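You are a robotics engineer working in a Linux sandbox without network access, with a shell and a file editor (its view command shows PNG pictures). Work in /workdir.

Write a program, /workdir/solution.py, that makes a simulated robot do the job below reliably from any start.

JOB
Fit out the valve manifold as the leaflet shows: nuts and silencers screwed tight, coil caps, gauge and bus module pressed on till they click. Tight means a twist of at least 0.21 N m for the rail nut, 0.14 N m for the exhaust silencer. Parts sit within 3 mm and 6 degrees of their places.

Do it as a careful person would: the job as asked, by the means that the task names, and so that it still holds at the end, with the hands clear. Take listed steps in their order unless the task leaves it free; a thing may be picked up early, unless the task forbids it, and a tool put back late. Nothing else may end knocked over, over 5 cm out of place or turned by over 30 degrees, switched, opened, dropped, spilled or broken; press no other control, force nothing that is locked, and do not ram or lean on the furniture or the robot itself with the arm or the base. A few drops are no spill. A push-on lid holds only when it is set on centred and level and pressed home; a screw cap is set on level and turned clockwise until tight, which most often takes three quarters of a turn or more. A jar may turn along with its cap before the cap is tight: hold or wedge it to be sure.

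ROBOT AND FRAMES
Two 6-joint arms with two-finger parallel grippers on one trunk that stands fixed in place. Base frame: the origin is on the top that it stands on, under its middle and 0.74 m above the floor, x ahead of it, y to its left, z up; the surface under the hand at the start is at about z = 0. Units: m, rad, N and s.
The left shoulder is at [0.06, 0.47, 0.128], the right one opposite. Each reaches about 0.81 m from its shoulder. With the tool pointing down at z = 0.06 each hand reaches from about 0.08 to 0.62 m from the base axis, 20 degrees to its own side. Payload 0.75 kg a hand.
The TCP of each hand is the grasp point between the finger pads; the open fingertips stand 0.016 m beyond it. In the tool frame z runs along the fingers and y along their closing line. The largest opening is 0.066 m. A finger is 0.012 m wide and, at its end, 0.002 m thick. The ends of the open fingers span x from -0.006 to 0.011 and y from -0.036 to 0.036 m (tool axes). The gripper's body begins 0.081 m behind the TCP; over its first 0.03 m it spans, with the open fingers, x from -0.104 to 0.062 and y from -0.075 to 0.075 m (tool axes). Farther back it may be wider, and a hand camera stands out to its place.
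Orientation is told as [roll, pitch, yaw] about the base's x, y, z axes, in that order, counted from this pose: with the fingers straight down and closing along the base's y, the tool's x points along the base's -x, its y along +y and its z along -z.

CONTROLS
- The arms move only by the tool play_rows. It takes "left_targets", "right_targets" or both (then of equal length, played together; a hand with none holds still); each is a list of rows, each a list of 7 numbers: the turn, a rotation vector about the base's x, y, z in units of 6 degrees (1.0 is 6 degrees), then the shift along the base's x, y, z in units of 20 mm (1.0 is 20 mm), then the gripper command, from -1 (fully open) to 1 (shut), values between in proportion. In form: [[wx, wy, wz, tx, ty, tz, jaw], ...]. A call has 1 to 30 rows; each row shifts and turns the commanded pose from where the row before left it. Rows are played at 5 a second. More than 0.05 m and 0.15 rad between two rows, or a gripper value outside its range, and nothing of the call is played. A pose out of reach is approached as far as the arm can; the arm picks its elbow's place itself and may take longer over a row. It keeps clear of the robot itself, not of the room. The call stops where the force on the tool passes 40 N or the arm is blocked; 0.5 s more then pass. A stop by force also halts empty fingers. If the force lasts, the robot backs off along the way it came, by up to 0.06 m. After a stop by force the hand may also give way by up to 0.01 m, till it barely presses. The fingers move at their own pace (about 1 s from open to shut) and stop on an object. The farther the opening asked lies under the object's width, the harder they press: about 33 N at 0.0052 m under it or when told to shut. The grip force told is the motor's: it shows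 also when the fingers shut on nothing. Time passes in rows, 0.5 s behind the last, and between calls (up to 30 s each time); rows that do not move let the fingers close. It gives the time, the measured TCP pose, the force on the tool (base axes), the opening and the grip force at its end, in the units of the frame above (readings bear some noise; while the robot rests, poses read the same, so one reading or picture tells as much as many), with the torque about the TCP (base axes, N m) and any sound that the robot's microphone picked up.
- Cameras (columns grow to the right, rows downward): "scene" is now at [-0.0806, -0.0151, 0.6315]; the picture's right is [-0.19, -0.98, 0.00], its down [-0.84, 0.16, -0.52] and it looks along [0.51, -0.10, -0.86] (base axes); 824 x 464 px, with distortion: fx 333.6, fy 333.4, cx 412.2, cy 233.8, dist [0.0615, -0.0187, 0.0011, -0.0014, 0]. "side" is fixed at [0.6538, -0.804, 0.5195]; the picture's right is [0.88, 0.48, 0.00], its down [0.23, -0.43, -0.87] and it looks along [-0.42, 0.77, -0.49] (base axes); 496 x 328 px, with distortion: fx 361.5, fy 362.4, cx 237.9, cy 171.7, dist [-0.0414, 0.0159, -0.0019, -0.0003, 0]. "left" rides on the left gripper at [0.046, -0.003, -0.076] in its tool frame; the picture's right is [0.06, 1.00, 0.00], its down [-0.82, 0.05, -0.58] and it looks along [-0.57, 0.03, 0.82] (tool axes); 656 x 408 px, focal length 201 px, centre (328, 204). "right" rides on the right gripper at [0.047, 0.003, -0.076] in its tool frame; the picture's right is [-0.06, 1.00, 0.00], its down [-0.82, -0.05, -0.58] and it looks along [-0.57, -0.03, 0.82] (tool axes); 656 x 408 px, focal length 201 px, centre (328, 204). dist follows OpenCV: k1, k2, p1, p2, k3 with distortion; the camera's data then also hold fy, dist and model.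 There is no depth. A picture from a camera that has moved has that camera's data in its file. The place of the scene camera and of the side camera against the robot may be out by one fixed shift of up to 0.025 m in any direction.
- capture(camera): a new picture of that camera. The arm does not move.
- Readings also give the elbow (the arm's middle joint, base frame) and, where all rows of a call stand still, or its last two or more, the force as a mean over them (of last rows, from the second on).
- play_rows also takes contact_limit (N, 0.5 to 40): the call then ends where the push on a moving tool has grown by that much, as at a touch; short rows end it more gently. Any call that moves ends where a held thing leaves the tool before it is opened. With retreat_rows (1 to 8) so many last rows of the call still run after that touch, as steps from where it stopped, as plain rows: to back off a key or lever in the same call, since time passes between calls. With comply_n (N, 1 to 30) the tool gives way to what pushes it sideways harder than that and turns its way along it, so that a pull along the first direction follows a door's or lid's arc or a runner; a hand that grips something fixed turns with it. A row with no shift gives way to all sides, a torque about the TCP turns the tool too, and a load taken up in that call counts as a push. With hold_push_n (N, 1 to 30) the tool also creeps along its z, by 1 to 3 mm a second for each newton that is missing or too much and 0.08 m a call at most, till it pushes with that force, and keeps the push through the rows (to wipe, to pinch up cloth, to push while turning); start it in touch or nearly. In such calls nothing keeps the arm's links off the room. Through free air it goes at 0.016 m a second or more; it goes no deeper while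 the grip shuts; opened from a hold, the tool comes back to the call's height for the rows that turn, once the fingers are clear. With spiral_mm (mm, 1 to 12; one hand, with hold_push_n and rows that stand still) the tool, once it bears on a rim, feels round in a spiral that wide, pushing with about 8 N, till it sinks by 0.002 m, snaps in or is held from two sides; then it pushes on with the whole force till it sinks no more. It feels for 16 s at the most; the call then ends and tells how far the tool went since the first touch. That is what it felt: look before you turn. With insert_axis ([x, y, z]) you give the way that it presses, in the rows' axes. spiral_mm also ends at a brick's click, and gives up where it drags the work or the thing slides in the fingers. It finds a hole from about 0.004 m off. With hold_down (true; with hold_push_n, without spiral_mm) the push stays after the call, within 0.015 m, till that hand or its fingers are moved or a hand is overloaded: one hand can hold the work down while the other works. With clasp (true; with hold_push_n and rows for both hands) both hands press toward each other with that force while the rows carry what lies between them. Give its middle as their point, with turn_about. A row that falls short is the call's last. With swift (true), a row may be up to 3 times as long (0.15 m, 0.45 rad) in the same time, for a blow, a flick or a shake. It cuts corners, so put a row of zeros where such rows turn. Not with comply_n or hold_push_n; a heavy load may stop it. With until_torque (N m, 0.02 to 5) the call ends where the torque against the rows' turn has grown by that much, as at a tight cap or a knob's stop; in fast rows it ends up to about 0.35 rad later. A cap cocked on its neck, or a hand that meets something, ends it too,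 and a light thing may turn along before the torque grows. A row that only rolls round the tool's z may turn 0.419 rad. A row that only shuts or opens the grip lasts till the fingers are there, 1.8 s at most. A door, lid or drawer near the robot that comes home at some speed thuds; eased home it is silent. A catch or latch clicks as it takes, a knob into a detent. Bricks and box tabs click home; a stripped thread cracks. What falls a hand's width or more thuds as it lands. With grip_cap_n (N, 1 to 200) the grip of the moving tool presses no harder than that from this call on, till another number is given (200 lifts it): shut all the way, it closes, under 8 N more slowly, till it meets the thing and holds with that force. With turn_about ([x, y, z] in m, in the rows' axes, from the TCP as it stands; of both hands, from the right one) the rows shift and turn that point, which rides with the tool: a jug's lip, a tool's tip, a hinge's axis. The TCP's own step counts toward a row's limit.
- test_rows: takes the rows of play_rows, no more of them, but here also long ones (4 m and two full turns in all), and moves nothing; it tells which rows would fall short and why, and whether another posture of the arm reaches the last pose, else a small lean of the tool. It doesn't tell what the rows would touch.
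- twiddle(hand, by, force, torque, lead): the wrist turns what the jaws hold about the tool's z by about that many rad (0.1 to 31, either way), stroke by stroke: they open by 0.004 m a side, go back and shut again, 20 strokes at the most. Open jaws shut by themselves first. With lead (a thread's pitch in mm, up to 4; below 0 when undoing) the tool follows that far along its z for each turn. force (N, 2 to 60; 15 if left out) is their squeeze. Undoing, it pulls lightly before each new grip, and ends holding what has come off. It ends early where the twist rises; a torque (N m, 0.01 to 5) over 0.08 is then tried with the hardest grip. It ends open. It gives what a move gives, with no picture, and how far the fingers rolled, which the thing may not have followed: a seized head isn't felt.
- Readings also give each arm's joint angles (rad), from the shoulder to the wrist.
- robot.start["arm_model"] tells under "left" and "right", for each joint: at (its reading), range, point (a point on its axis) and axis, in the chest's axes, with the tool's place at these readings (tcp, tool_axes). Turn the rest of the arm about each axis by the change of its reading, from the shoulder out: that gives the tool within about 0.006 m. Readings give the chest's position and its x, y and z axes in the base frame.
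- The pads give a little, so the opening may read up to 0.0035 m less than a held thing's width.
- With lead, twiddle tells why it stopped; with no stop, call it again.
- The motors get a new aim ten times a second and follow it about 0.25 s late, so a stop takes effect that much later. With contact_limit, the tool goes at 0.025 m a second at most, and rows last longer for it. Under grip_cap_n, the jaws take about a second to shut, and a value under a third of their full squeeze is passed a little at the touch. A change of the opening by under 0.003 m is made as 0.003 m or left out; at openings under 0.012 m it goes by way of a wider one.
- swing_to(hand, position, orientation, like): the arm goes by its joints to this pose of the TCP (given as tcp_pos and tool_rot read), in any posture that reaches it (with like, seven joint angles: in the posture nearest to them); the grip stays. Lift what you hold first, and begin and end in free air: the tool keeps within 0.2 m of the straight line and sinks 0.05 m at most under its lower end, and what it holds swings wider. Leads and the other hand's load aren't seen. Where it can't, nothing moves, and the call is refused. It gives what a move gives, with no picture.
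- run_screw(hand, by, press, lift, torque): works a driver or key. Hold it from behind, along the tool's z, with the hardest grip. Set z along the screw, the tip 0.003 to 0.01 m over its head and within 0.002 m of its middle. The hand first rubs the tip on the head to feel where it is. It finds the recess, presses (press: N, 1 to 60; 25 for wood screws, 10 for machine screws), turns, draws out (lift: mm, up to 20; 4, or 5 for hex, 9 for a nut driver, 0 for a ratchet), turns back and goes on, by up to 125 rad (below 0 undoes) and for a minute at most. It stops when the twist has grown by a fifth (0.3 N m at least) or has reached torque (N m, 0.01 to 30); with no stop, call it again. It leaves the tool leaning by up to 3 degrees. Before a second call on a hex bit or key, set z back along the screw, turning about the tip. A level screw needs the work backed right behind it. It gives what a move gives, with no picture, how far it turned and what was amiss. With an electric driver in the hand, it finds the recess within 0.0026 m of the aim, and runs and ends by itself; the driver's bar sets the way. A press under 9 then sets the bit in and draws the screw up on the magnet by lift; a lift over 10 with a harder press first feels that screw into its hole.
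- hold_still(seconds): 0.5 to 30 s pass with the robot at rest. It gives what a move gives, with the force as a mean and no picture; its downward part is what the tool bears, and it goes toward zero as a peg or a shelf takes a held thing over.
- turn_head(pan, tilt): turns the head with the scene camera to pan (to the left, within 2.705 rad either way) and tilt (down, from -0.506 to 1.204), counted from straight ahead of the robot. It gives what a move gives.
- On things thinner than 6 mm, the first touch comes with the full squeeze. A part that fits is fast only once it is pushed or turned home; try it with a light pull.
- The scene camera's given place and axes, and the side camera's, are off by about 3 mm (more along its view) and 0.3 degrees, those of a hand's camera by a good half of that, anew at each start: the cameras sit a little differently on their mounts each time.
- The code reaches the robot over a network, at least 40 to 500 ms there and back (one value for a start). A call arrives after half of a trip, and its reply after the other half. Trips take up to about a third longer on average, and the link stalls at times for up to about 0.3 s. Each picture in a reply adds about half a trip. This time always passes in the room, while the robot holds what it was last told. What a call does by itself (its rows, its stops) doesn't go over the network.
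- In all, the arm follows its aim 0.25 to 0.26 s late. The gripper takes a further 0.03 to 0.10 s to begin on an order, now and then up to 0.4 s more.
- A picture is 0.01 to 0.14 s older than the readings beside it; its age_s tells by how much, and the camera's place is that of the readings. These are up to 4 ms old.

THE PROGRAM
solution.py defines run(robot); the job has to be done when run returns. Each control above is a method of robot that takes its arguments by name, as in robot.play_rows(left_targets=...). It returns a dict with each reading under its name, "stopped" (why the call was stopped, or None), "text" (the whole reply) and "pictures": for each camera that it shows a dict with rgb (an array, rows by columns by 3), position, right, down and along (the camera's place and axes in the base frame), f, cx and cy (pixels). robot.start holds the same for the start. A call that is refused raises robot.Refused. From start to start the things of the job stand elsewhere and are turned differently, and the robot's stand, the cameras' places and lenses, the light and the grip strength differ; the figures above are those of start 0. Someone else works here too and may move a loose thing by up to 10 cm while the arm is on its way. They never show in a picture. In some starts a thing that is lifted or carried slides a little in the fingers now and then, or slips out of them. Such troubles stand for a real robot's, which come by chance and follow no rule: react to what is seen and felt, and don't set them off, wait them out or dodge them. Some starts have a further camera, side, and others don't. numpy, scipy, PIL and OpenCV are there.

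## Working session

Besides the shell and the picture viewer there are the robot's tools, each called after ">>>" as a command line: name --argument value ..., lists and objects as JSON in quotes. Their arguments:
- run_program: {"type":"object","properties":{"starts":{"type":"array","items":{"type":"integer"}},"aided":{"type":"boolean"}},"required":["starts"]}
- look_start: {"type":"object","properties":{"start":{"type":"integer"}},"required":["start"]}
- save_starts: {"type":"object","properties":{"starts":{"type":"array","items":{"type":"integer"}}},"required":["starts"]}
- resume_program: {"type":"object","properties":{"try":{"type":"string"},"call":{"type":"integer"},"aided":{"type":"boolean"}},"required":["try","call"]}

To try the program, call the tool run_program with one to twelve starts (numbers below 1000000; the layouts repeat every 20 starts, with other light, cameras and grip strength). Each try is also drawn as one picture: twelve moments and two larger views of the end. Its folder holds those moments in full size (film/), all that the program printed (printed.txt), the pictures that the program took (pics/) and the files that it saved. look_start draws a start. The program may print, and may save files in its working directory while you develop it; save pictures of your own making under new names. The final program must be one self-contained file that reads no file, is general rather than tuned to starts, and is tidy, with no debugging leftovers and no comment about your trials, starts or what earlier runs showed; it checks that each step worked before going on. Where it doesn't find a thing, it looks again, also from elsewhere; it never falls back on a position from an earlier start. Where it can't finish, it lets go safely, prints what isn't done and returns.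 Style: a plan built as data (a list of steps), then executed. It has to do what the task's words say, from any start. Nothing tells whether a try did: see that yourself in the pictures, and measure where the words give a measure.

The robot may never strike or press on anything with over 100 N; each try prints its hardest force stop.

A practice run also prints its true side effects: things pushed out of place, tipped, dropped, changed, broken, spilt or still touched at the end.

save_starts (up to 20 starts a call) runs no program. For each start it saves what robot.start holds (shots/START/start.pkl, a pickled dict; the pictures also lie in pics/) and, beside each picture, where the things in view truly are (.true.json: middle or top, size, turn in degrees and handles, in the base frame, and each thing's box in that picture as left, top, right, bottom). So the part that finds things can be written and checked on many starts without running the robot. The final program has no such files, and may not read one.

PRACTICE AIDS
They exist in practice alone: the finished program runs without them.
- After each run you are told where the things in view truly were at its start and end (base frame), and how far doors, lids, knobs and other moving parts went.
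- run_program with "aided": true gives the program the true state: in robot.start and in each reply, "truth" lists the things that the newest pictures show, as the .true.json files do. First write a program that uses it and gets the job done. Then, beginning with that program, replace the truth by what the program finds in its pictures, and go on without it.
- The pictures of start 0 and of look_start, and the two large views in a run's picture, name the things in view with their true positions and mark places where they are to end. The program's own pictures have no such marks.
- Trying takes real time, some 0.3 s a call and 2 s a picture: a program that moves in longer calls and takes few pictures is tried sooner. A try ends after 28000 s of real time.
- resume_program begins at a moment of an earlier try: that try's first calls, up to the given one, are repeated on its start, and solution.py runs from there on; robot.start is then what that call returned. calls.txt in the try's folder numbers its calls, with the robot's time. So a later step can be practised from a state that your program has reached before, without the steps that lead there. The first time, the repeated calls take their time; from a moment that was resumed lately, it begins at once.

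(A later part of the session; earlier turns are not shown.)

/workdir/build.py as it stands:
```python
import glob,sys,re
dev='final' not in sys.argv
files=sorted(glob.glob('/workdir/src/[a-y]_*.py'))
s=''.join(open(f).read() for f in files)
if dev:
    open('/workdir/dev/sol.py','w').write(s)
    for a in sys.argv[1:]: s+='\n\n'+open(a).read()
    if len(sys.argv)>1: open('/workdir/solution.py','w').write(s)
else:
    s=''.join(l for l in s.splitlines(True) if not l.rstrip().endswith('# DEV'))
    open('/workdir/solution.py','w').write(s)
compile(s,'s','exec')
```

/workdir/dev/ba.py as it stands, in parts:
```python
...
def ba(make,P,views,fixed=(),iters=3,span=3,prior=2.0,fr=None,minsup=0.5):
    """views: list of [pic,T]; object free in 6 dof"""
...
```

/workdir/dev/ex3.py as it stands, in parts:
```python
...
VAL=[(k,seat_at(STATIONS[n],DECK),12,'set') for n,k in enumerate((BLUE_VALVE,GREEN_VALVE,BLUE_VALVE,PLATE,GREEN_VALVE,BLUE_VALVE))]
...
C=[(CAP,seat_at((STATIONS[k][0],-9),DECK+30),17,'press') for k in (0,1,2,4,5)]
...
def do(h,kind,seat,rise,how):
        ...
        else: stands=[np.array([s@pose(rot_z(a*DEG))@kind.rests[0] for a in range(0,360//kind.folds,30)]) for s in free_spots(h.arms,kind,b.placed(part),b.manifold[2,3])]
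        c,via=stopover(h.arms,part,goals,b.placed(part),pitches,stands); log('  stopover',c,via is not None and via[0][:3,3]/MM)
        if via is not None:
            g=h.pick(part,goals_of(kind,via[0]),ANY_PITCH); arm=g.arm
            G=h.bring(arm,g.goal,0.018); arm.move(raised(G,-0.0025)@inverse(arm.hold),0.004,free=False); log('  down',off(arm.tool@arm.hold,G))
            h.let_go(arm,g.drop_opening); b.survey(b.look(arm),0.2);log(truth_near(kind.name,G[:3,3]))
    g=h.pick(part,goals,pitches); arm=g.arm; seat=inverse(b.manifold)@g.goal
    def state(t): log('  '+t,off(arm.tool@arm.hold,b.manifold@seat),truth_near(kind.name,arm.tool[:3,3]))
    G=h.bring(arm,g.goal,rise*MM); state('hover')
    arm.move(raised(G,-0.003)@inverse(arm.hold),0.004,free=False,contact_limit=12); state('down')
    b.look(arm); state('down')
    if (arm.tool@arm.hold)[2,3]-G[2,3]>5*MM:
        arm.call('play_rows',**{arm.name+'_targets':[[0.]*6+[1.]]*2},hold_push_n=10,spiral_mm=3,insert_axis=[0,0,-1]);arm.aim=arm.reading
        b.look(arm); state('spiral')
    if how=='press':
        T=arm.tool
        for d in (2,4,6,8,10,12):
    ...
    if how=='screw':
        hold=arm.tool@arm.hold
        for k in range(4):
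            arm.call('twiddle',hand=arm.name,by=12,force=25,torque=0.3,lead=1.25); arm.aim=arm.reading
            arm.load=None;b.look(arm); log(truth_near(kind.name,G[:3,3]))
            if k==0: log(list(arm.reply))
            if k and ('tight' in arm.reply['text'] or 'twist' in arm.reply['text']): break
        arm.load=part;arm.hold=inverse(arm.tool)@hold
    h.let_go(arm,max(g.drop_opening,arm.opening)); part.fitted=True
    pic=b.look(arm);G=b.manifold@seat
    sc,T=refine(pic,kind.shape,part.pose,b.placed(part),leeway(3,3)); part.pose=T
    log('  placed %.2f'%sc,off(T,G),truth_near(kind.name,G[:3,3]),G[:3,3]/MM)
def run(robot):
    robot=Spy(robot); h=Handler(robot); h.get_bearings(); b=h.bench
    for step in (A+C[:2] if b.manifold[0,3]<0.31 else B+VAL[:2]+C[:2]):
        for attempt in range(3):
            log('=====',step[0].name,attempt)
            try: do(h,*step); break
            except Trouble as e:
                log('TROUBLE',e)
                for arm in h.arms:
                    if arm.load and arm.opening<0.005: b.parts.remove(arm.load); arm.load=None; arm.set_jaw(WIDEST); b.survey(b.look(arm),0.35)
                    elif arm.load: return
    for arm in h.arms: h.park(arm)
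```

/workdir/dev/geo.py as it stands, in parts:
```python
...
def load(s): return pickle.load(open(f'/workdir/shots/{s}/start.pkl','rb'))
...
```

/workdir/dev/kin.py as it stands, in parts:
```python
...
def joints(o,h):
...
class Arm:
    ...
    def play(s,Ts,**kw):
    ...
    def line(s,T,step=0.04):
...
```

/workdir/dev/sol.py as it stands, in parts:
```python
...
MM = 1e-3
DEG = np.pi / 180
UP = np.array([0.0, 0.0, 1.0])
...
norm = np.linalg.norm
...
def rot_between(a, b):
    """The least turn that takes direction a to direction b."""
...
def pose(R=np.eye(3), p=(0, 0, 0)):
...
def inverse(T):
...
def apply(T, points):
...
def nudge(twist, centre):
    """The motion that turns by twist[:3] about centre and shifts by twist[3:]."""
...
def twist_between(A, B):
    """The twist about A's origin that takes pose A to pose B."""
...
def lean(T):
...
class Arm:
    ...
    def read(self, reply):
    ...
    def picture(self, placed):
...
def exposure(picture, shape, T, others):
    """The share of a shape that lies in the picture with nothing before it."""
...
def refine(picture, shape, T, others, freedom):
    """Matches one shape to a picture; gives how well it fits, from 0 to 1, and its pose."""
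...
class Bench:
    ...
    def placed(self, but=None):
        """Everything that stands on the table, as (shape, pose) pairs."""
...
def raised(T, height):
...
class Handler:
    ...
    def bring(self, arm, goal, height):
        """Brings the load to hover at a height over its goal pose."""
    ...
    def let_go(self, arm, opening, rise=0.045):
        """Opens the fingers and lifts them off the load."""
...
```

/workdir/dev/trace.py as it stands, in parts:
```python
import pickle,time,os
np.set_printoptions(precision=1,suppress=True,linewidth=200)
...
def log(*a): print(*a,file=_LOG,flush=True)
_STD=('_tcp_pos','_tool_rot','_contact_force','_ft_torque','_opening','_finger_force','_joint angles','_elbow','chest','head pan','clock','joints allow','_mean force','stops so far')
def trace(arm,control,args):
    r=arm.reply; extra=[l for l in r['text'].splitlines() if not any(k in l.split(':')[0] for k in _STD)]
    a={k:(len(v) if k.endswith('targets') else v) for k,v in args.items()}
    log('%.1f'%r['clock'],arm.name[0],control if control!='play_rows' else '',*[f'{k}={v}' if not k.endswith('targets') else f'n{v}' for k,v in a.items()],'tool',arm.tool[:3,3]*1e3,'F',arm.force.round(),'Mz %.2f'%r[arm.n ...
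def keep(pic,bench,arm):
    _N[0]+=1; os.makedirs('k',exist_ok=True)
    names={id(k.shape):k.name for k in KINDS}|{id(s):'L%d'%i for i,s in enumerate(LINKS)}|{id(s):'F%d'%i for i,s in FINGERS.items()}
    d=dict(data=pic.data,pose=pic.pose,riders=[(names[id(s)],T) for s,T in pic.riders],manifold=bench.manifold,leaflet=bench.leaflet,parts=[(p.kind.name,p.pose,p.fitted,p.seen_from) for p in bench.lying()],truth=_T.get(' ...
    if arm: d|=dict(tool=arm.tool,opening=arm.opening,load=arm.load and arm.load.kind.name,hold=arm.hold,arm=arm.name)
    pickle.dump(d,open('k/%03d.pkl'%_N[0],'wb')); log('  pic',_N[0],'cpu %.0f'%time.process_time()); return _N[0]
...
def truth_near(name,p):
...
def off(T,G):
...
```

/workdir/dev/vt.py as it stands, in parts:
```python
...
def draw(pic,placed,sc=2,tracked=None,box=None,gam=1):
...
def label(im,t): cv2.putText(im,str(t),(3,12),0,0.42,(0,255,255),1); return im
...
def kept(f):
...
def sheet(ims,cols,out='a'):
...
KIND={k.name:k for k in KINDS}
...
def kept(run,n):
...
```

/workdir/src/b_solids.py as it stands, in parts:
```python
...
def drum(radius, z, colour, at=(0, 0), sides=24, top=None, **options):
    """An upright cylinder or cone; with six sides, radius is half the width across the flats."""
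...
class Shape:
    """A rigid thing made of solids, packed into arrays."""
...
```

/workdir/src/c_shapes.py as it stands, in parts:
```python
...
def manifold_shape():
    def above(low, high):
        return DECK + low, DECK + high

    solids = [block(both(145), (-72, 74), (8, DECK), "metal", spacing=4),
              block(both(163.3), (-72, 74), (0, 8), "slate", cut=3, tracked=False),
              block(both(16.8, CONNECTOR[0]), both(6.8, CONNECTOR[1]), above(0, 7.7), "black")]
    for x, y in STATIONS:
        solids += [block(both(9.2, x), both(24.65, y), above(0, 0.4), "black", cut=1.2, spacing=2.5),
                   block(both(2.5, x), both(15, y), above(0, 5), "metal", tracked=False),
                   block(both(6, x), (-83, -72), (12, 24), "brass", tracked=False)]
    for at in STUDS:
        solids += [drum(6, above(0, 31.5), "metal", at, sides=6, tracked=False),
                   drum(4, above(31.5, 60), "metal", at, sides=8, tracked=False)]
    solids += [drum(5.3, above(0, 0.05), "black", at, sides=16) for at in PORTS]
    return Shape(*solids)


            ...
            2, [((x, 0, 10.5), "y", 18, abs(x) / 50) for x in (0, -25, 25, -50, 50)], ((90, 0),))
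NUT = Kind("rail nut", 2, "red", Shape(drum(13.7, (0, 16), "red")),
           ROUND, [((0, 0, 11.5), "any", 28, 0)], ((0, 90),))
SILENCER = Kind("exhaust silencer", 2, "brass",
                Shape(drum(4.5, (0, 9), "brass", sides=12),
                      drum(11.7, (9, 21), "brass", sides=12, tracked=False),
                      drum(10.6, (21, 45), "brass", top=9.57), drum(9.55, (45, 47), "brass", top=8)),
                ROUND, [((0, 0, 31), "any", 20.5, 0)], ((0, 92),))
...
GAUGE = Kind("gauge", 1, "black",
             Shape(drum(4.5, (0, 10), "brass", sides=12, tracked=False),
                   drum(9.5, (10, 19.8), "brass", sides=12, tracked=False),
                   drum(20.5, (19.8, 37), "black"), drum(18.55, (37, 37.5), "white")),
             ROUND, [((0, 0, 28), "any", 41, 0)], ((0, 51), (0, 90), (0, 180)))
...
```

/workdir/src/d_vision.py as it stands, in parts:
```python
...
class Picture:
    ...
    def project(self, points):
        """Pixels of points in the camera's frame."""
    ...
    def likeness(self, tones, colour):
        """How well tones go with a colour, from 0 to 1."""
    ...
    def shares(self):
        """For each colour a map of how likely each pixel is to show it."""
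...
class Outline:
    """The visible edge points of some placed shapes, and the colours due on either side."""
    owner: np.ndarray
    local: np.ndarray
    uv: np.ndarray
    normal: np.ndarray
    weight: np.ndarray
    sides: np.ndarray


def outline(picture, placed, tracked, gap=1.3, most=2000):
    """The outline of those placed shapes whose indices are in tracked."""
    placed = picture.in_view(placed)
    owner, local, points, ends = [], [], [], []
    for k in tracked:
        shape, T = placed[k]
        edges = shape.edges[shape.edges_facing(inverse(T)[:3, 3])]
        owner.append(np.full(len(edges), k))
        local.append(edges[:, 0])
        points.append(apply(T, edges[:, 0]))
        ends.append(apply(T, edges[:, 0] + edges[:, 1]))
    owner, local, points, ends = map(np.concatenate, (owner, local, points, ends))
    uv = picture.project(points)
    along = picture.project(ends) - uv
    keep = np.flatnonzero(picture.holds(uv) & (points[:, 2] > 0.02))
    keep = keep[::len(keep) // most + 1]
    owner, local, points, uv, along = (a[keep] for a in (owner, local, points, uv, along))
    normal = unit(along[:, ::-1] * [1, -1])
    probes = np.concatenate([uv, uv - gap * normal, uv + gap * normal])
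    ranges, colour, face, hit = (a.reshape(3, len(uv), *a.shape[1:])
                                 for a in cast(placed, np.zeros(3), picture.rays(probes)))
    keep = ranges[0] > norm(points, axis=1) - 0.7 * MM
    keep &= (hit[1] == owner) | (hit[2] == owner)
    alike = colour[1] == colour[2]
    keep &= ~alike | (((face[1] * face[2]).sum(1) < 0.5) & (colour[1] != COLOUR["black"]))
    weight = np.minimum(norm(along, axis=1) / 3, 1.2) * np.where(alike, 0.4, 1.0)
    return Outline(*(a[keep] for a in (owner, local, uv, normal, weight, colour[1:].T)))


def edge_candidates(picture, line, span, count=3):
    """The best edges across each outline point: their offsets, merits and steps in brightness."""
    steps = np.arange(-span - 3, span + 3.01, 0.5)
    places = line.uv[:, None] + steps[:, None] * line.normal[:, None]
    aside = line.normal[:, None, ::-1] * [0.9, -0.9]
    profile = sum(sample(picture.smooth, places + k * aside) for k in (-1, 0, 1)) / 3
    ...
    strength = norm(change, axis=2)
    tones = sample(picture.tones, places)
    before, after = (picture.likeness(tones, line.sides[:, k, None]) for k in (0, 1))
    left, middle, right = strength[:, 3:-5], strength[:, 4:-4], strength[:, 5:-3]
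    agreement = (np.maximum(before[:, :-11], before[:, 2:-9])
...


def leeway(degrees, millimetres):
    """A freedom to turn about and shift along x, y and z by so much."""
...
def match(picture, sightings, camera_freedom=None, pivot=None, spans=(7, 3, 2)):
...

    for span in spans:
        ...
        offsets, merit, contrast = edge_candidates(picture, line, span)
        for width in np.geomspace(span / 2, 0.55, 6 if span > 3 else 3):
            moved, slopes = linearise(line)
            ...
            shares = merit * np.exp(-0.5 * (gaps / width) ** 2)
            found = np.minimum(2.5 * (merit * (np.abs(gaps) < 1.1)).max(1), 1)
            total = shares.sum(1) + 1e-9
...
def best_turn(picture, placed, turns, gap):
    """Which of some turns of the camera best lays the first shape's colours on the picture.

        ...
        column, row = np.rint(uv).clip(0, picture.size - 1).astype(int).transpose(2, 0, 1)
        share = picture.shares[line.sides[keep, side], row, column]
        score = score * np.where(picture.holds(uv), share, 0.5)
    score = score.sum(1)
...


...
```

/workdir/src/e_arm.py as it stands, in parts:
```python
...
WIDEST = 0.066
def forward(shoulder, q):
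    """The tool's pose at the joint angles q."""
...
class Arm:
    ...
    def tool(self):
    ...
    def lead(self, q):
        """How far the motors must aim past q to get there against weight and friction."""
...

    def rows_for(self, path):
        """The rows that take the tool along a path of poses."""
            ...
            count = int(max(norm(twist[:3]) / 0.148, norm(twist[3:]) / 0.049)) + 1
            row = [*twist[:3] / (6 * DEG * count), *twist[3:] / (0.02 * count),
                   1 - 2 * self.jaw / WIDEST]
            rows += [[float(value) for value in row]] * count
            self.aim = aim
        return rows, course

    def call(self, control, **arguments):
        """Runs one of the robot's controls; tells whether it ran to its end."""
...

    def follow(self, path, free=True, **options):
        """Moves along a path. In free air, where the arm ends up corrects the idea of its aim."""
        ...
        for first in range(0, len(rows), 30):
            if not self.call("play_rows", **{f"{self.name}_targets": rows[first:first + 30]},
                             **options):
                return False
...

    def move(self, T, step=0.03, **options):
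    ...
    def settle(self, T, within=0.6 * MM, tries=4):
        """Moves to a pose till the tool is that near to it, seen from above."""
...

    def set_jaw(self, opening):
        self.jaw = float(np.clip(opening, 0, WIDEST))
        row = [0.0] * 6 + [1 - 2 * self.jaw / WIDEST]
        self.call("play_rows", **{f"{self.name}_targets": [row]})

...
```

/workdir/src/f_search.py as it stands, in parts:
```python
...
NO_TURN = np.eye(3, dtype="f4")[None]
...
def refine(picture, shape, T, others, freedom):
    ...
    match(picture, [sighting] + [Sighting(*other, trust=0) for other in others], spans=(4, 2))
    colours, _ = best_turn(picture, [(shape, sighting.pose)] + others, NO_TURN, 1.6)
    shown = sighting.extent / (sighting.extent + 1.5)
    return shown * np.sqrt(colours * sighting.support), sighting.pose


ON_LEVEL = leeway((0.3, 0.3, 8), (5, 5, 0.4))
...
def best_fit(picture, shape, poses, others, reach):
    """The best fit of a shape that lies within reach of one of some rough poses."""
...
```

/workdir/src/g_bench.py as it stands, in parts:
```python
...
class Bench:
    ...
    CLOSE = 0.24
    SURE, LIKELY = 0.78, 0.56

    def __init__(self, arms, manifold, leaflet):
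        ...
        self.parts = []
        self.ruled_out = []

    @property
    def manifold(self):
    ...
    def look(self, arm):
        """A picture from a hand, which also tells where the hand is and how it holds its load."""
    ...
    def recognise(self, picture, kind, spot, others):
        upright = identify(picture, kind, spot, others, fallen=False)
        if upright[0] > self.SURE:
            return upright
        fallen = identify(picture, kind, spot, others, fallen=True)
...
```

View /workdir/v/a.png

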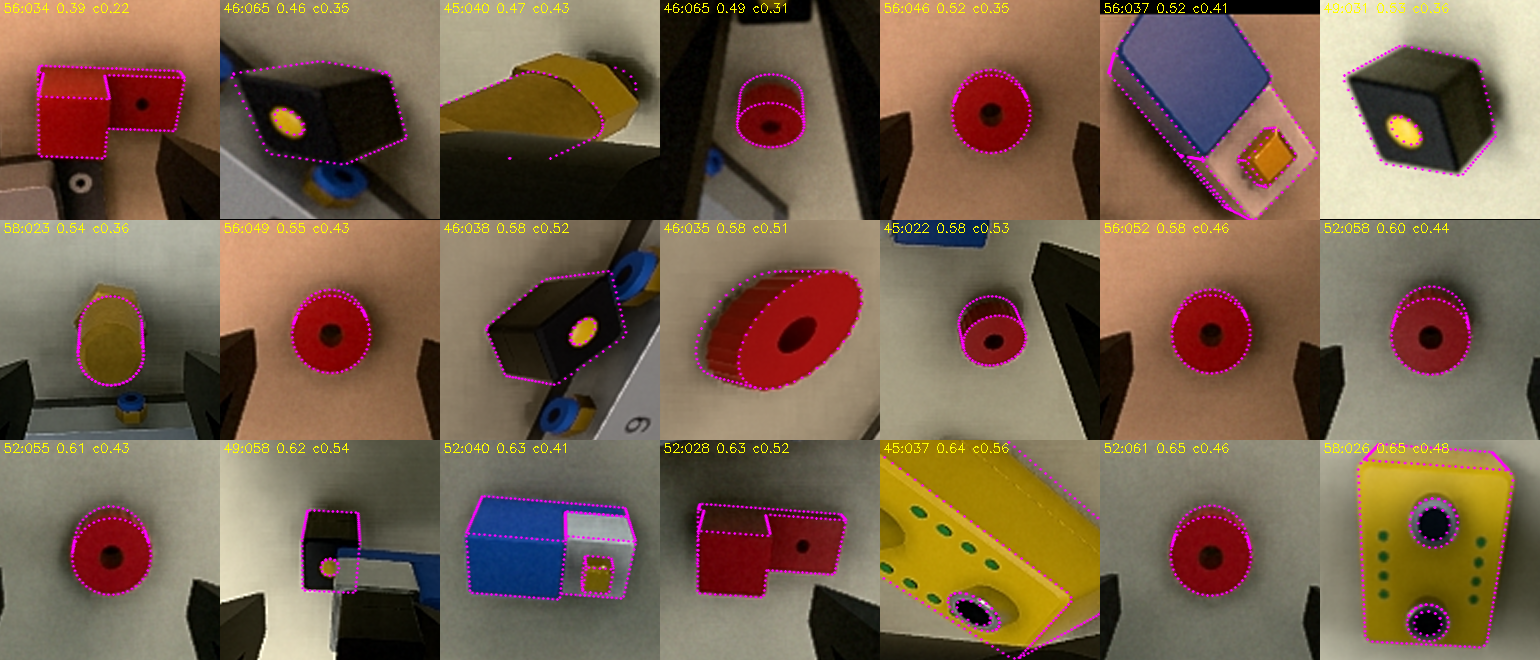

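```bash
cd /workdir/dev; cat > t20.py <<'EOF'
from vt import *
# biggest/most oblique views of some kinds
V={}
for f in sorted(glob.glob('../runs/010*/k/*.pkl')):
    d=pickle.load(open(f,'rb'))
    if 'arm' not in d: continue
    pic=None
    for k,(n,T,fi,sf) in enumerate(d['parts']):
        if n not in ('rail nut','exhaust silencer','gauge','bus module'): continue
        r=d['pose'][:3,3]-apply(T,KIND[n].shape.middle);q=norm(r[:2])**2/norm(r)**3
        if q<3.2: continue
        pic=pic or kept(f);p=pic.b.parts[k]
        if exposure(pic,p.kind.shape,T,pic.b.placed(p))<.9: continue
        c=apply(inverse(pic.pose),p.middle);u=pic.project(c);h=1.5*p.kind.shape.radius*201/c[2]
        V.setdefault((n,fi),{});key=f.split('/')[2]+str(k)
        if q>V[n,fi].get(key,(0,))[0]: V[n,fi][key]=(q,label(draw(pic,[],130/h,None,(u[0]-h,u[1]-h,u[0]+h,u[1]+h),.7),pic.name))
ims=[]
for k in (('rail nut',False),('rail nut',True),('exhaust silencer',True),('gauge',True),('bus module',True),('gauge',False)):
    ims+=[i for _,i in sorted(V.get(k,{}).values(),key=lambda x:-x[0])[:4]]
sheet(ims,6)
EOF
python t20.py
```

```text
(no output)
```

View /workdir/v/a.png

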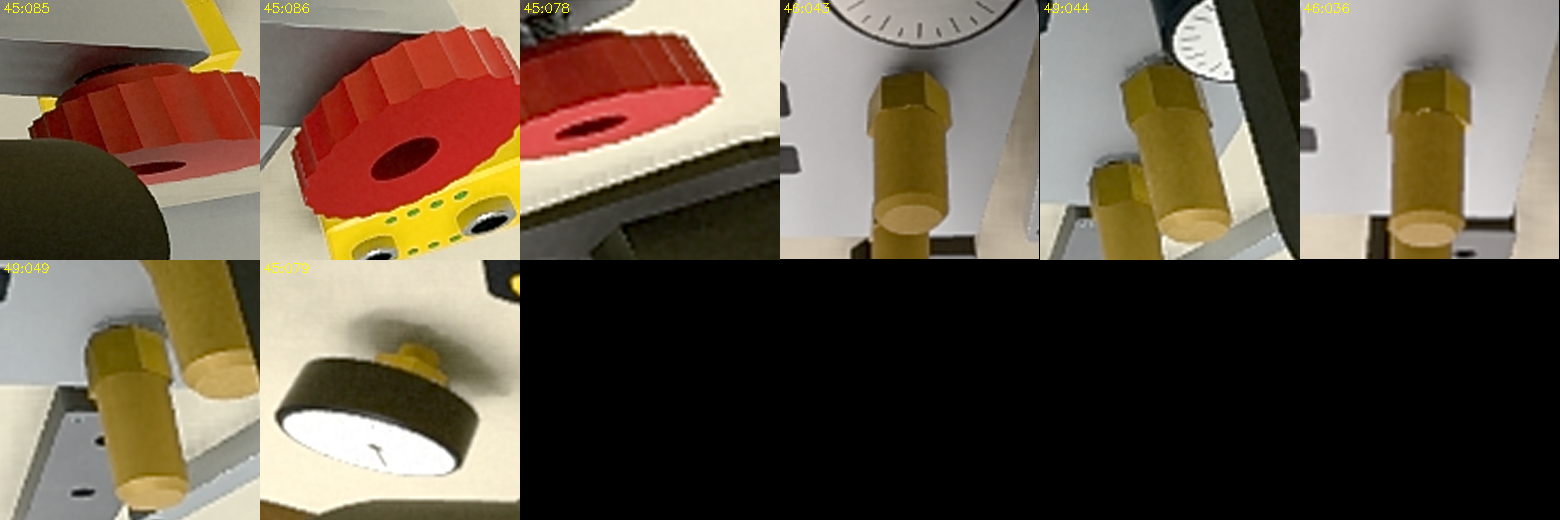

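```bash
cd /workdir/dev; cat ba.py; python show.py 1.0 3 -45:85,86,78 -58:38,40 -46:46; grep -nE "=====|pic" ../runs/010_start58/log.txt | grep -A1 ==== | tr '\n' ' ' | cut -c1-1200
```

```text
from vt import *
from scipy.spatial import cKDTree
def ba(make,P,views,fixed=(),iters=3,span=3,prior=2.0,fr=None,minsup=0.5):
    """views: list of [pic,T]; object free in 6 dof"""
    names=[k for k in P if k not in fixed]
    for it in range(iters):
        S=make(**P); D=[]
        for n in names:
            S2=make(**{**P,n:P[n]+0.01}); d,i=cKDTree(S2.edges[:,0]).query(S.edges[:,0])
            D.append(np.where((d<5e-5)[:,None],(S2.edges[i,0]-S.edges[:,0])/0.01,0))
        D=np.stack(D,-1); tree=cKDTree(S.edges[:,0])
        H=np.eye(len(names))/prior**2; g=np.zeros(len(names)); rs=[];used=0
        for v in views:
            pic,T=v[:2]; F=fr if fr is not None else free(5,10)
            sg=Sighting(S,T,F); match(pic,[sg],spans=(4,2)); v[1]=T=sg.pose
            if sg.support<minsup: continue
            used+=1
            line=outline(pic,[(S,T)],[0]); off,mer,con=edge_candidates(pic,line,span)
            b=(mer*np.exp(-0.5*(off/1.5)**2)).argmax(1); ar=np.arange(len(b)); off,mer,con=off[ar,b],mer[ar,b],con[ar,b]
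            pts=apply(T,line.local); seen=apply(inverse(pic.pose),pts); ac=line.normal*pic.focal/seen[:,2:]
            pull=np.c_[ac,-(ac*seen[:,:2]).sum(1)/seen[:,2]]@pic.pose[:3,:3].T
            A=np.c_[np.c_[np.cross(pts-apply(T,S.middle),pull),pull]@F,con*0.3]
            B=np.einsum('ij,ijk->ik',pull@T[:3,:3],D[tree.query(line.local)[1]])
            r=off-con*pic.bloom
            w=line.weight*mer/(mer+0.15)/(1+(r/0.6)**2)/0.5**2
            AA=A.T@(A*w[:,None])+np.eye(A.shape[1]);AB=A.T@(B*w[:,None]);K=np.linalg.solve(AA,AB)
            H+=B.T@(B*w[:,None])-AB.T@K; g+=B.T@(w*off)-K.T@(A.T@(w*off)); rs+=list(r[mer>0.3])
        d=np.linalg.solve(H,g)
        for n,x in zip(names,d): P[n]=P[n]+x
        print('it',it,'used',used,'mad %.3f'%np.median(np.abs(rs)),'max step %.2f'%np.abs(d).max())
    sd=np.sqrt(np.diag(np.linalg.inv(H)))
    print(', '.join(f'{n}={P[n]:.2f}({s:.2f})' for n,s in zip(names,sd)))
    return P
54:===== exhaust silencer 0 57:  pic 12 cpu 20 62:===== exhaust silencer 1 65:  pic 13 cpu 20 -- 101:===== exhaust silencer 2 103:  pic 18 cpu 22 -- 128:===== exhaust silencer 0 130:  pic 20 cpu 24 -- 155:===== exhaust silencer 1 157:  pic 22 cpu 25 -- 182:===== exhaust silencer 2 184:  pic 24 cpu 27 -- 209:===== bus module 0 212:  pic 26 cpu 29 -- 261:===== gauge 0 264:  pic 33 cpu 31 -- 319:===== blue valve 0 322:  pic 40 cpu 32 -- 357:===== green valve 0 360:  pic 46 cpu 35 -- 388:===== coil cap 0 392:  pic 51 cpu 37 -- 441:===== coil cap 0 444:  pic 57 cpu 39 
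```

View /workdir/v/a.png

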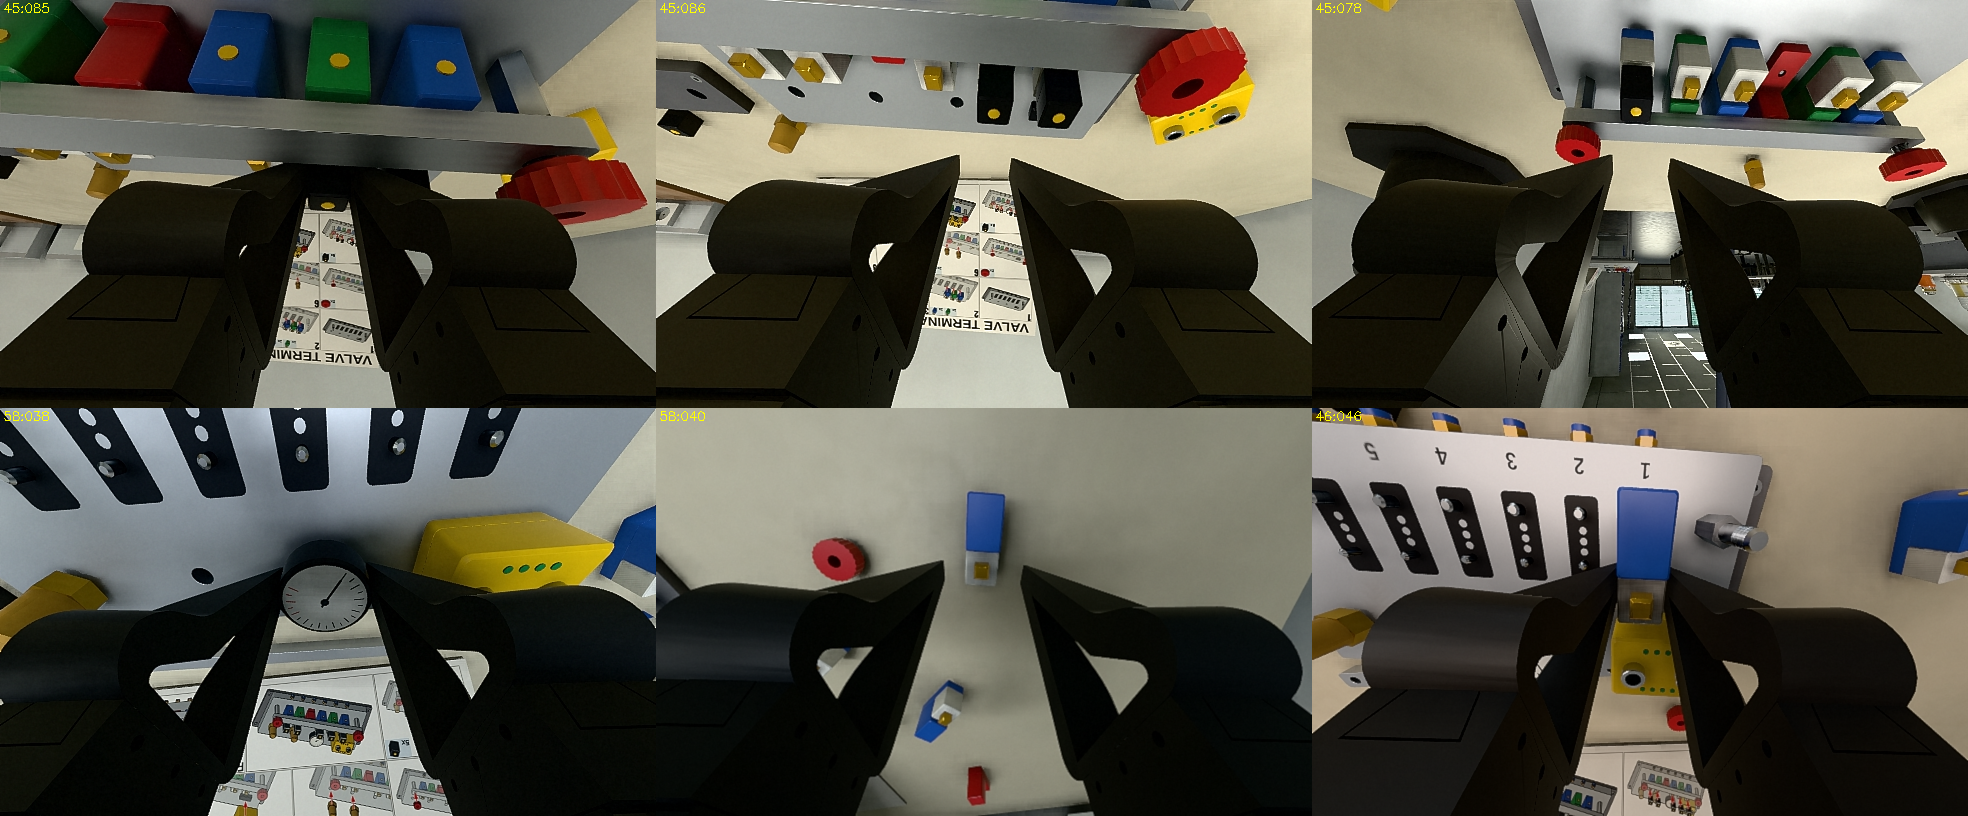

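```bash
cd /workdir; python - <<'EOF'
p='/workdir/src/d_vision.py'; s=open(p).read()
s=s.replace('''    sides: np.ndarray

''','''    sides: np.ndarray
    beyond: np.ndarray
    scale: np.ndarray

''')
s=s.replace('''    """The visible edge points of some placed shapes, and the colours due on either side."""''','''    """The visible edge points of some placed shapes.

    sides holds the colours due on either side of each, beyond tells which side is off the
    shape, and scale is the number of pixels to a millimetre.
    """''')
s=s.replace('''    return Outline(*(a[keep] for a in (owner, local, uv, normal, weight, colour[1:].T)))''','''    columns = (owner, local, uv, normal, weight, colour[1:].T, (hit[1:] != owner).T,
               picture.focal[0] * MM / points[:, 2])
    return Outline(*(column[keep] for column in columns))''')
s=s.replace('''        share = picture.shares[line.sides[keep, side], row, column]
''','''        share, other = (picture.shares[line.sides[keep, k], row, column] for k in (side, 1 - side))
        share = np.maximum(share, 0.7 * line.beyond[keep, side] * (1 - other))
''')
s=s.replace("(np.abs(gaps) < 1.1)","(np.abs(gaps) < slack)").replace('''        for width in np.geomspace''','''        slack = np.hypot(1.0, 0.45 * line.scale)[:, None]
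        for width in np.geomspace''')
s=s.replace('''    before, after = (picture.likeness(tones, line.sides[:, k, None]) for k in (0, 1))
''','''    likeness = [picture.likeness(tones, line.sides[:, k, None]) for k in (0, 1)]
    before, after = (np.maximum(likeness[k], 0.35 * line.beyond[:, k, None] * (1 - likeness[1 - k]))
                     for k in (0, 1))
''')
open(p,'w').write(s)
p='/workdir/src/f_search.py'; s=open(p).read()
s=s.replace('''    colours, _ = best_turn(picture, [(shape, sighting.pose)] + others, NO_TURN, 1.6)
''','''    gap = np.hypot(1.5, picture.focal[0] * 1.2 * MM / norm(T[:3, 3] - picture.pose[:3, 3]))
    colours, _ = best_turn(picture, [(shape, sighting.pose)] + others, NO_TURN, gap)
''')
open(p,'w').write(s)
EOF
python build.py; cd dev; cat > t21.py <<'EOF'
from ba import *
V={}
for f in sorted(glob.glob('../runs/010*/k/*.pkl')):
    d=pickle.load(open(f,'rb'))
    if 'arm' not in d: continue
    pic=None
    for k,(n,T,fi,sf) in enumerate(d['parts']):
        if n not in ('rail nut',) or lean(T)>.1 or fi or norm(d['pose'][:3,3]-T[:3,3])>.2: continue
        pic=pic or kept(f);p=pic.b.parts[k]
        if exposure(pic,p.kind.shape,T,pic.b.placed(p))>.9: V.setdefault(n,[]).append([pic,best_fit(pic,p.kind.shape,[T],[],.012)[1]])
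print(len(V['rail nut']))
mk=lambda r,z0,z1,rb:Shape(drum(8.5,(0,z0),'red',tracked=False,sides=12),drum(r,(z0,z1),'red'),drum(rb,(z1,z1+.05),'black',sides=12))
ba(mk,dict(r=13.7,z0=5,z1=16,rb=4),V['rail nut'][:40],fixed=('z1',),fr=ON_LEVEL)
EOF
python t21.py
```

```text
24
it 0 used 24 mad 0.245 max step 0.18
it 1 used 24 mad 0.160 max step 0.04
it 2 used 24 mad 0.166 max step 0.03
r=13.89(0.02), z0=5.22(0.09), rb=4.13(0.03)
```

```bash
cd /workdir; cat > dev/lg.sh <<'EOF'
#!/bin/bash
# lg.sh start from to [exclude]
d=$(ls -d /workdir/runs/*start$1 | tail -1); [[ $1 == *_* ]] && d=/workdir/runs/$1
sed -n "/$2/,/$3/p" $d/log.txt | grep -vE "${4:-ZZZZ}" | sed 's/; the commanded.*//; s/stopped in row \([0-9]*\) ([a-z]* hand): /STOP\1 /; s/(the readings are from after the stop)//; s/the [a-z]* tool went since the first touch/went/; s/  */ /g; s/\[ /[/g; s/ \]/]/g' | cut -c1-260
EOF
chmod +x dev/lg.sh; dev/lg.sh 52 "== clamp rail 1" "== rail nut" "check|found"
```

```text
===== clamp rail 1
288.0 l n7 tool [472.8 95.6 69.8] F [21. -20. 2.] Mz -0.04 op 36.0/0
 hand sup 0.86 ext 114 innov [0.2 -0.1 -0.2] [0.4 -0.4 -1.3] sd [3.1 4.5 7.3]
 pic 47 cpu 49
289.9 l n1 tool [472. 127. 77.3] F [20. -18. 1.] Mz 0.05 op 30.1/0
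 hand sup 0.91 ext 158 innov [-0.4 0. 0.2] [-0.5 1.9 -1.] sd [2.1 3.4 6.6]
 pic 48 cpu 50
292.0 l n1 tool [472.4 128.3 75.8] F [22. -18. 1.] Mz 0.04 op 36.0/0
293.8 l n5 tool [474.4 128.3 25.4] F [4. -4. 5.] Mz 0.01 op 36.0/0
294.8 l n1 tool [474.1 128.4 23.2] F [-9. 7. 2.] Mz 0.01 op 36.0/0
295.8 l n1 tool [473.5 129.2 21.2] F [-14. 11. 1.] Mz -0.08 op 36.0/0
 pick miss [0. 0.3 -0.8] cost 1.1
297.2 l n1 tool [473.6 129.3 21.2] F [-11. 9. 2.] Mz -0.08 op 17.1/33
300.9 l n14 tool [251.9 1.8 118.7] F [3. -7. 4.] Mz 0.02 op 17.1/33
 load sup 0.97 ext 107 change [-0. 0.1 0.1] [0.2 -0.1 0.3]
 hand sup 0.79 ext 139 innov [0.2 0.1 0.2] [0.2 -0.4 -0.6] sd [5. 3.5 3.2]
 pic 49 cpu 50
 load sup 0.98 ext 107 change [0. -0.1 0.] [0. 0. 0.2]
 hand sup 0.79 ext 139 innov [0.1 0. 0.1] [-0. -0.1 -0.7] sd [5. 3.5 3.3]
 pic 50 cpu 51
 hover r[-0.3 0.4 0.2] t[-0.2 -0.5 35.1] ([0.251, 0.003, 0.103], -90.0, 1, [0.096, 0.109])
303.7 l n10 contact_limit=12 tool [251. 3.4 107.] F [-5. 12. -5.] Mz 0.02 op 17.1/33 STOP6 the force on the tool changed by as much as was asked
 down r[-0.3 0.4 -0.] t[-1.7 -1.4 23.4] ([0.251, 0.003, 0.103], -90.0, 1, [0.096, 0.109])
 load sup 0.97 ext 105 change [0. -0.1 -0.1] [0.1 0. 0.1]
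 hand sup 0.78 ext 136 innov [0.2 0.2 0.2] [0.4 -0.4 0.3] sd [4.2 3.1 3.]
 pic 51 cpu 51
 down r[-0.3 0.2 0.] t[-1.8 -1.4 23.4] ([0.25, 0.004, 0.092], -90.0, 0, [0.086, 0.098])
312.3 l n2 hold_push_n=10 spiral_mm=3 insert_axis=[0, 0, -1] tool [254.5 -1.4 94.] F [4. -9. 3.] Mz 0.00 op 17.1/34 went: [0.0026, -0.0044, -0.0131] STOP2 it sank and bears again, or is held from two sides
 load sup 0.88 ext 112 change [0.1 3.5 0.1] [-0.6 -0.1 -1.]
 hand sup 0.79 ext 132 innov [0.1 0. 0.2] [-0.1 -0.4 -0.1] sd [3.3 2.6 2.3]
 pic 52 cpu 51
 spiral r[-0.5 4.2 -0.6] t[3.5 1.9 11.3] ([0.253, -0.001, 0.079], -90.0, 6, [0.059, 0.099])
313.9 l n1 tool [254.5 -1.3 93.9] F [3. -8. 3.] Mz -0.04 op 28.3/0
315.5 l n4 tool [255.1 -2.8 149.2] F [1. 2. -9.] Mz -0.03 op 28.3/0
 hand sup 0.87 ext 159 innov [0.1 0.1 -0.] [0.1 -0.3 0.8] sd [7.3 3.7 3.6]
 pic 53 cpu 51
 placed 0.89 r[-0.9 5. -0.4] t[3.4 2. 11.6] ([0.253, -0.001, 0.079], -90.0, 6, [0.059, 0.099]) [252.1 1.8 61.5]
===== rail nut 0
```

```bash
cd /workdir; python - <<'EOF'
p='/workdir/src/c_shapes.py'; s=open(p).read()
s=s.replace('''Shape(drum(13.7, (0, 16), "red")),
''','''
           Shape(drum(13.9, (5.2, 16), "red"), drum(4.1, (16, 16.05), "black", sides=12),
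                 drum(8.5, (0, 5.2), "red", sides=12, tracked=False)),
''').replace('"red", \n','"red",\n')
s=s.replace('drum(4, above(31.5, 60)','drum(4, above(31.5, 58)').replace('drum(4.5, (0, 9), "brass", sides=12),','drum(4.5, (0, 9), "brass", sides=12, tracked=False),')
open(p,'w').write(s)
p='/workdir/src/g_bench.py'; s=open(p).read()
s=s.replace('''        if upright[0] > self.SURE:
            return upright''','''        close = norm(spot[:3, 3] - picture.pose[:3, 3]) < self.CLOSE
        if upright[0] > (self.SURE if kind in self.upset else self.LIKELY * close):
            return upright''').replace("        self.ruled_out = []\n","        self.ruled_out = []\n        self.upset = {GAUGE}\n").replace("0.78, 0.56","0.8, 0.55")
open(p,'w').write(s)
p='/workdir/src/e_arm.py'; s=open(p).read()
s=s.replace('''    def set_jaw(self''','''    def roll(self, angle, sink=0.0, step=0.4, **options):
        """Rolls the tool about its own axis while it advances along it."""
        count, axis = int(abs(angle) / step) + 1, self.aim[:3, 2]
        twist = np.r_[axis * angle, axis * sink]
        self.aim = nudge(twist, self.aim[:3, 3]) @ self.aim
        self.drag[5] = np.sign(angle)
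        return self.play([self.row(twist / count)] * count, **options)

    def set_jaw(self''')
s=s.replace('''        row = [0.0] * 6 + [1 - 2 * self.jaw / WIDEST]
        self.call("play_rows", **{f"{self.name}_targets": [row]})''','''        self.play([self.row()])''')
s=s.replace('''            row = [*twist[:3] / (6 * DEG * count), *twist[3:] / (0.02 * count),
                   1 - 2 * self.jaw / WIDEST]
            rows += [[float(value) for value in row]] * count
''','''            rows += [self.row(twist / count)] * count
''')
s=s.replace('''    def rows_for(self''','''    def row(self, twist=np.zeros(6)):
        return [*(twist / np.repeat([6 * DEG, 0.02], 3)).tolist(), float(1 - 2 * self.jaw / WIDEST)]

    def rows_for(self''')
a=s.index("    def call(self"); b=s.index("    def follow(self")
s=s[:a]+'''    def play(self, rows, **options):
        """Plays some rows; tells whether they ran to their end."""
        self.read(self.robot.play_rows(**{f"{self.name}_targets": rows}, **options))
        trace(self, rows, options)  # DEV
        short = "out of reach" in self.reply["text"]
        if short or "is now the measured one" in self.reply["text"]:
            self.aim = self.reading
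        return not (short or self.reply["stopped"])

'''+s[b:]
s=s.replace('''            if not self.call("play_rows", **{f"{self.name}_targets": rows[first:first + 30]},
                             **options):''','''            if not self.play(rows[first:first + 30], **options):''')
open(p,'w').write(s)
p='/workdir/dev/trace.py'; s=open(p).read()
a=s.index("def trace"); b=s.index("def keep")
s=s[:a]+'''_BIN=open('moves.pkl','wb')
def trace(arm,rows,opts):
    r=arm.reply; extra=[l for l in r['text'].splitlines() if not any(k in l.split(':')[0] for k in _STD)]
    pickle.dump(dict(arm=arm.name,rows=rows,opts=opts,reply={k:v for k,v in r.items() if k not in('truth','pictures')},aim=arm.aim,drag=arm.drag.copy(),reading=arm.reading,load=arm.load and arm.load.kind.name,by=[f.name for f in traceback.extract_stack()[-6:-2]]),_BIN);_BIN.flush()
    log('%.1f'%r['clock'],arm.name[0],'n%d'%len(rows),*[f'{k}={v}' for k,v in opts.items()],arm.tool[:3,3]*1e3,'F',arm.force.round(),'Mz %.2f'%r[arm.name+'_ft_torque'][2],'op %.1f/%.0f'%(arm.opening*1e3,r[arm.name+'_finger_force']),*extra)
'''+s[b:]
s=s.replace("import pickle,time,os","import pickle,time,os,traceback")
open(p,'w').write(s)
p='/workdir/dev/ex3.py'; s=open(p).read()
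a=s.index("    G=h.bring(arm,g.goal,rise*MM)"); b=s.index("    h.let_go(arm,max(")
s=s[:a]+'''    def push(**o):
        arm.play([arm.row()]*o.pop('n',2),insert_axis=[0,0,-1],**o)
        if 'measured' not in arm.reply['text']: arm.drag*=0;arm.aim=pose(arm.aim[:3,:3],forward(arm.shoulder,arm.joints+arm.lead(arm.joints))[:3,3])
    G=h.bring(arm,g.goal,rise*MM); state('hover')
    catch={NUT:7.3,SILENCER:4}.get(kind,0)*MM
    arm.move(raised(G,catch-0.004)@inverse(arm.hold),0.004,free=False)
    b.look(arm); state('down')
    if (arm.tool@arm.hold)[2,3]-G[2,3]>catch+(6.5 if how=='press' else 3)*MM:
        push(hold_push_n=8,spiral_mm=3); b.look(arm); state('spiral')
    if how=='press' and 'heard' not in arm.reply['text']:
        for F in (6,12,18,26):
            try: push(hold_push_n=F,n=8)
            except h.robot.Refused as e: log('REFUSED',e); arm.play([arm.row()]*8,hold_push_n=F)
            state('press%d'%F)
            if 'heard' in arm.reply['text']: log(list(arm.reply)[18:],repr(arm.reply.get('heard'))); break
        else:
            if kind is GAUGE and lean(arm.tool)>175*DEG:
                d=-np.sign(arm.joints[5])
                for k in range(3): arm.roll(d*0.9,step=0.06,hold_push_n=20); state('turn')
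        b.look(arm); state('pressed')
    if how=='screw':
        P=arm.tool@arm.hold; z=P[2,3]; zt=arm.tool[2,3]-z; arm.load=None
        lag=lambda: twist_between(arm.reading,arm.aim)[:3]@arm.reading[:3,2]
        for k in range(12):
            arm.set_jaw(g.width+0.009)
            try: arm.roll(-2.35-arm.joints[5])
            except h.robot.Refused as e: log('REFUSED',e); arm.roll(-2.35-arm.joints[5],swift=True)
            G=b.manifold@seat
            T=pose(rot_between(arm.tool[:3,2],-UP)@arm.tool[:3,:3],[*G[:2,3],z+zt]); arm.settle(T,0.7*MM,3)
            pic=b.look(arm); G=b.manifold@seat
            sc,P=refine(pic,kind.shape,raised(G,z-G[2,3]),b.placed(part),leeway(1,(.3,.3,2))); part.pose=P; log('  seen %.2f'%sc,off(P,G),'ecc',apply(inverse(arm.tool),P[:3,3])/MM,truth_near(kind.name,G[:3,3]))
            arm.set_jaw(0); q0=arm.joints[5]
            try: ok=arm.roll(4.7,0.9*MM,until_torque=0.15)
            except h.robot.Refused as e: log('REFUSED',e); ok=arm.roll(4.7,0.9*MM,until_torque=0.15,swift=True)
            log('  stroke %d turned %.2f lag %.3f'%(k,arm.joints[5]-q0,lag())); z-=(arm.joints[5]-q0)/6.28*1.15*MM
            if not ok:
                for j in range(10):
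                    arm.roll(0.015 if j<6 else 0.03); arm.play([arm.row()]*3); log('   tighten q %.3f lag %.3f'%(arm.joints[5]-q0,lag()))
                if abs(arm.reply[arm.name+'_ft_torque'][2])>0.25: break
        arm.load=part;arm.hold=inverse(arm.tool)@P
    else: arm.follow([arm.tool],free=False)
'''+s[b:]
s=s.replace("B+VAL[:2]+C[:2]","B")
open('/workdir/dev/ex4.py','w').write(s)
EOF
python build.py dev/trace.py dev/ex4.py
```

```text
(no output)
```

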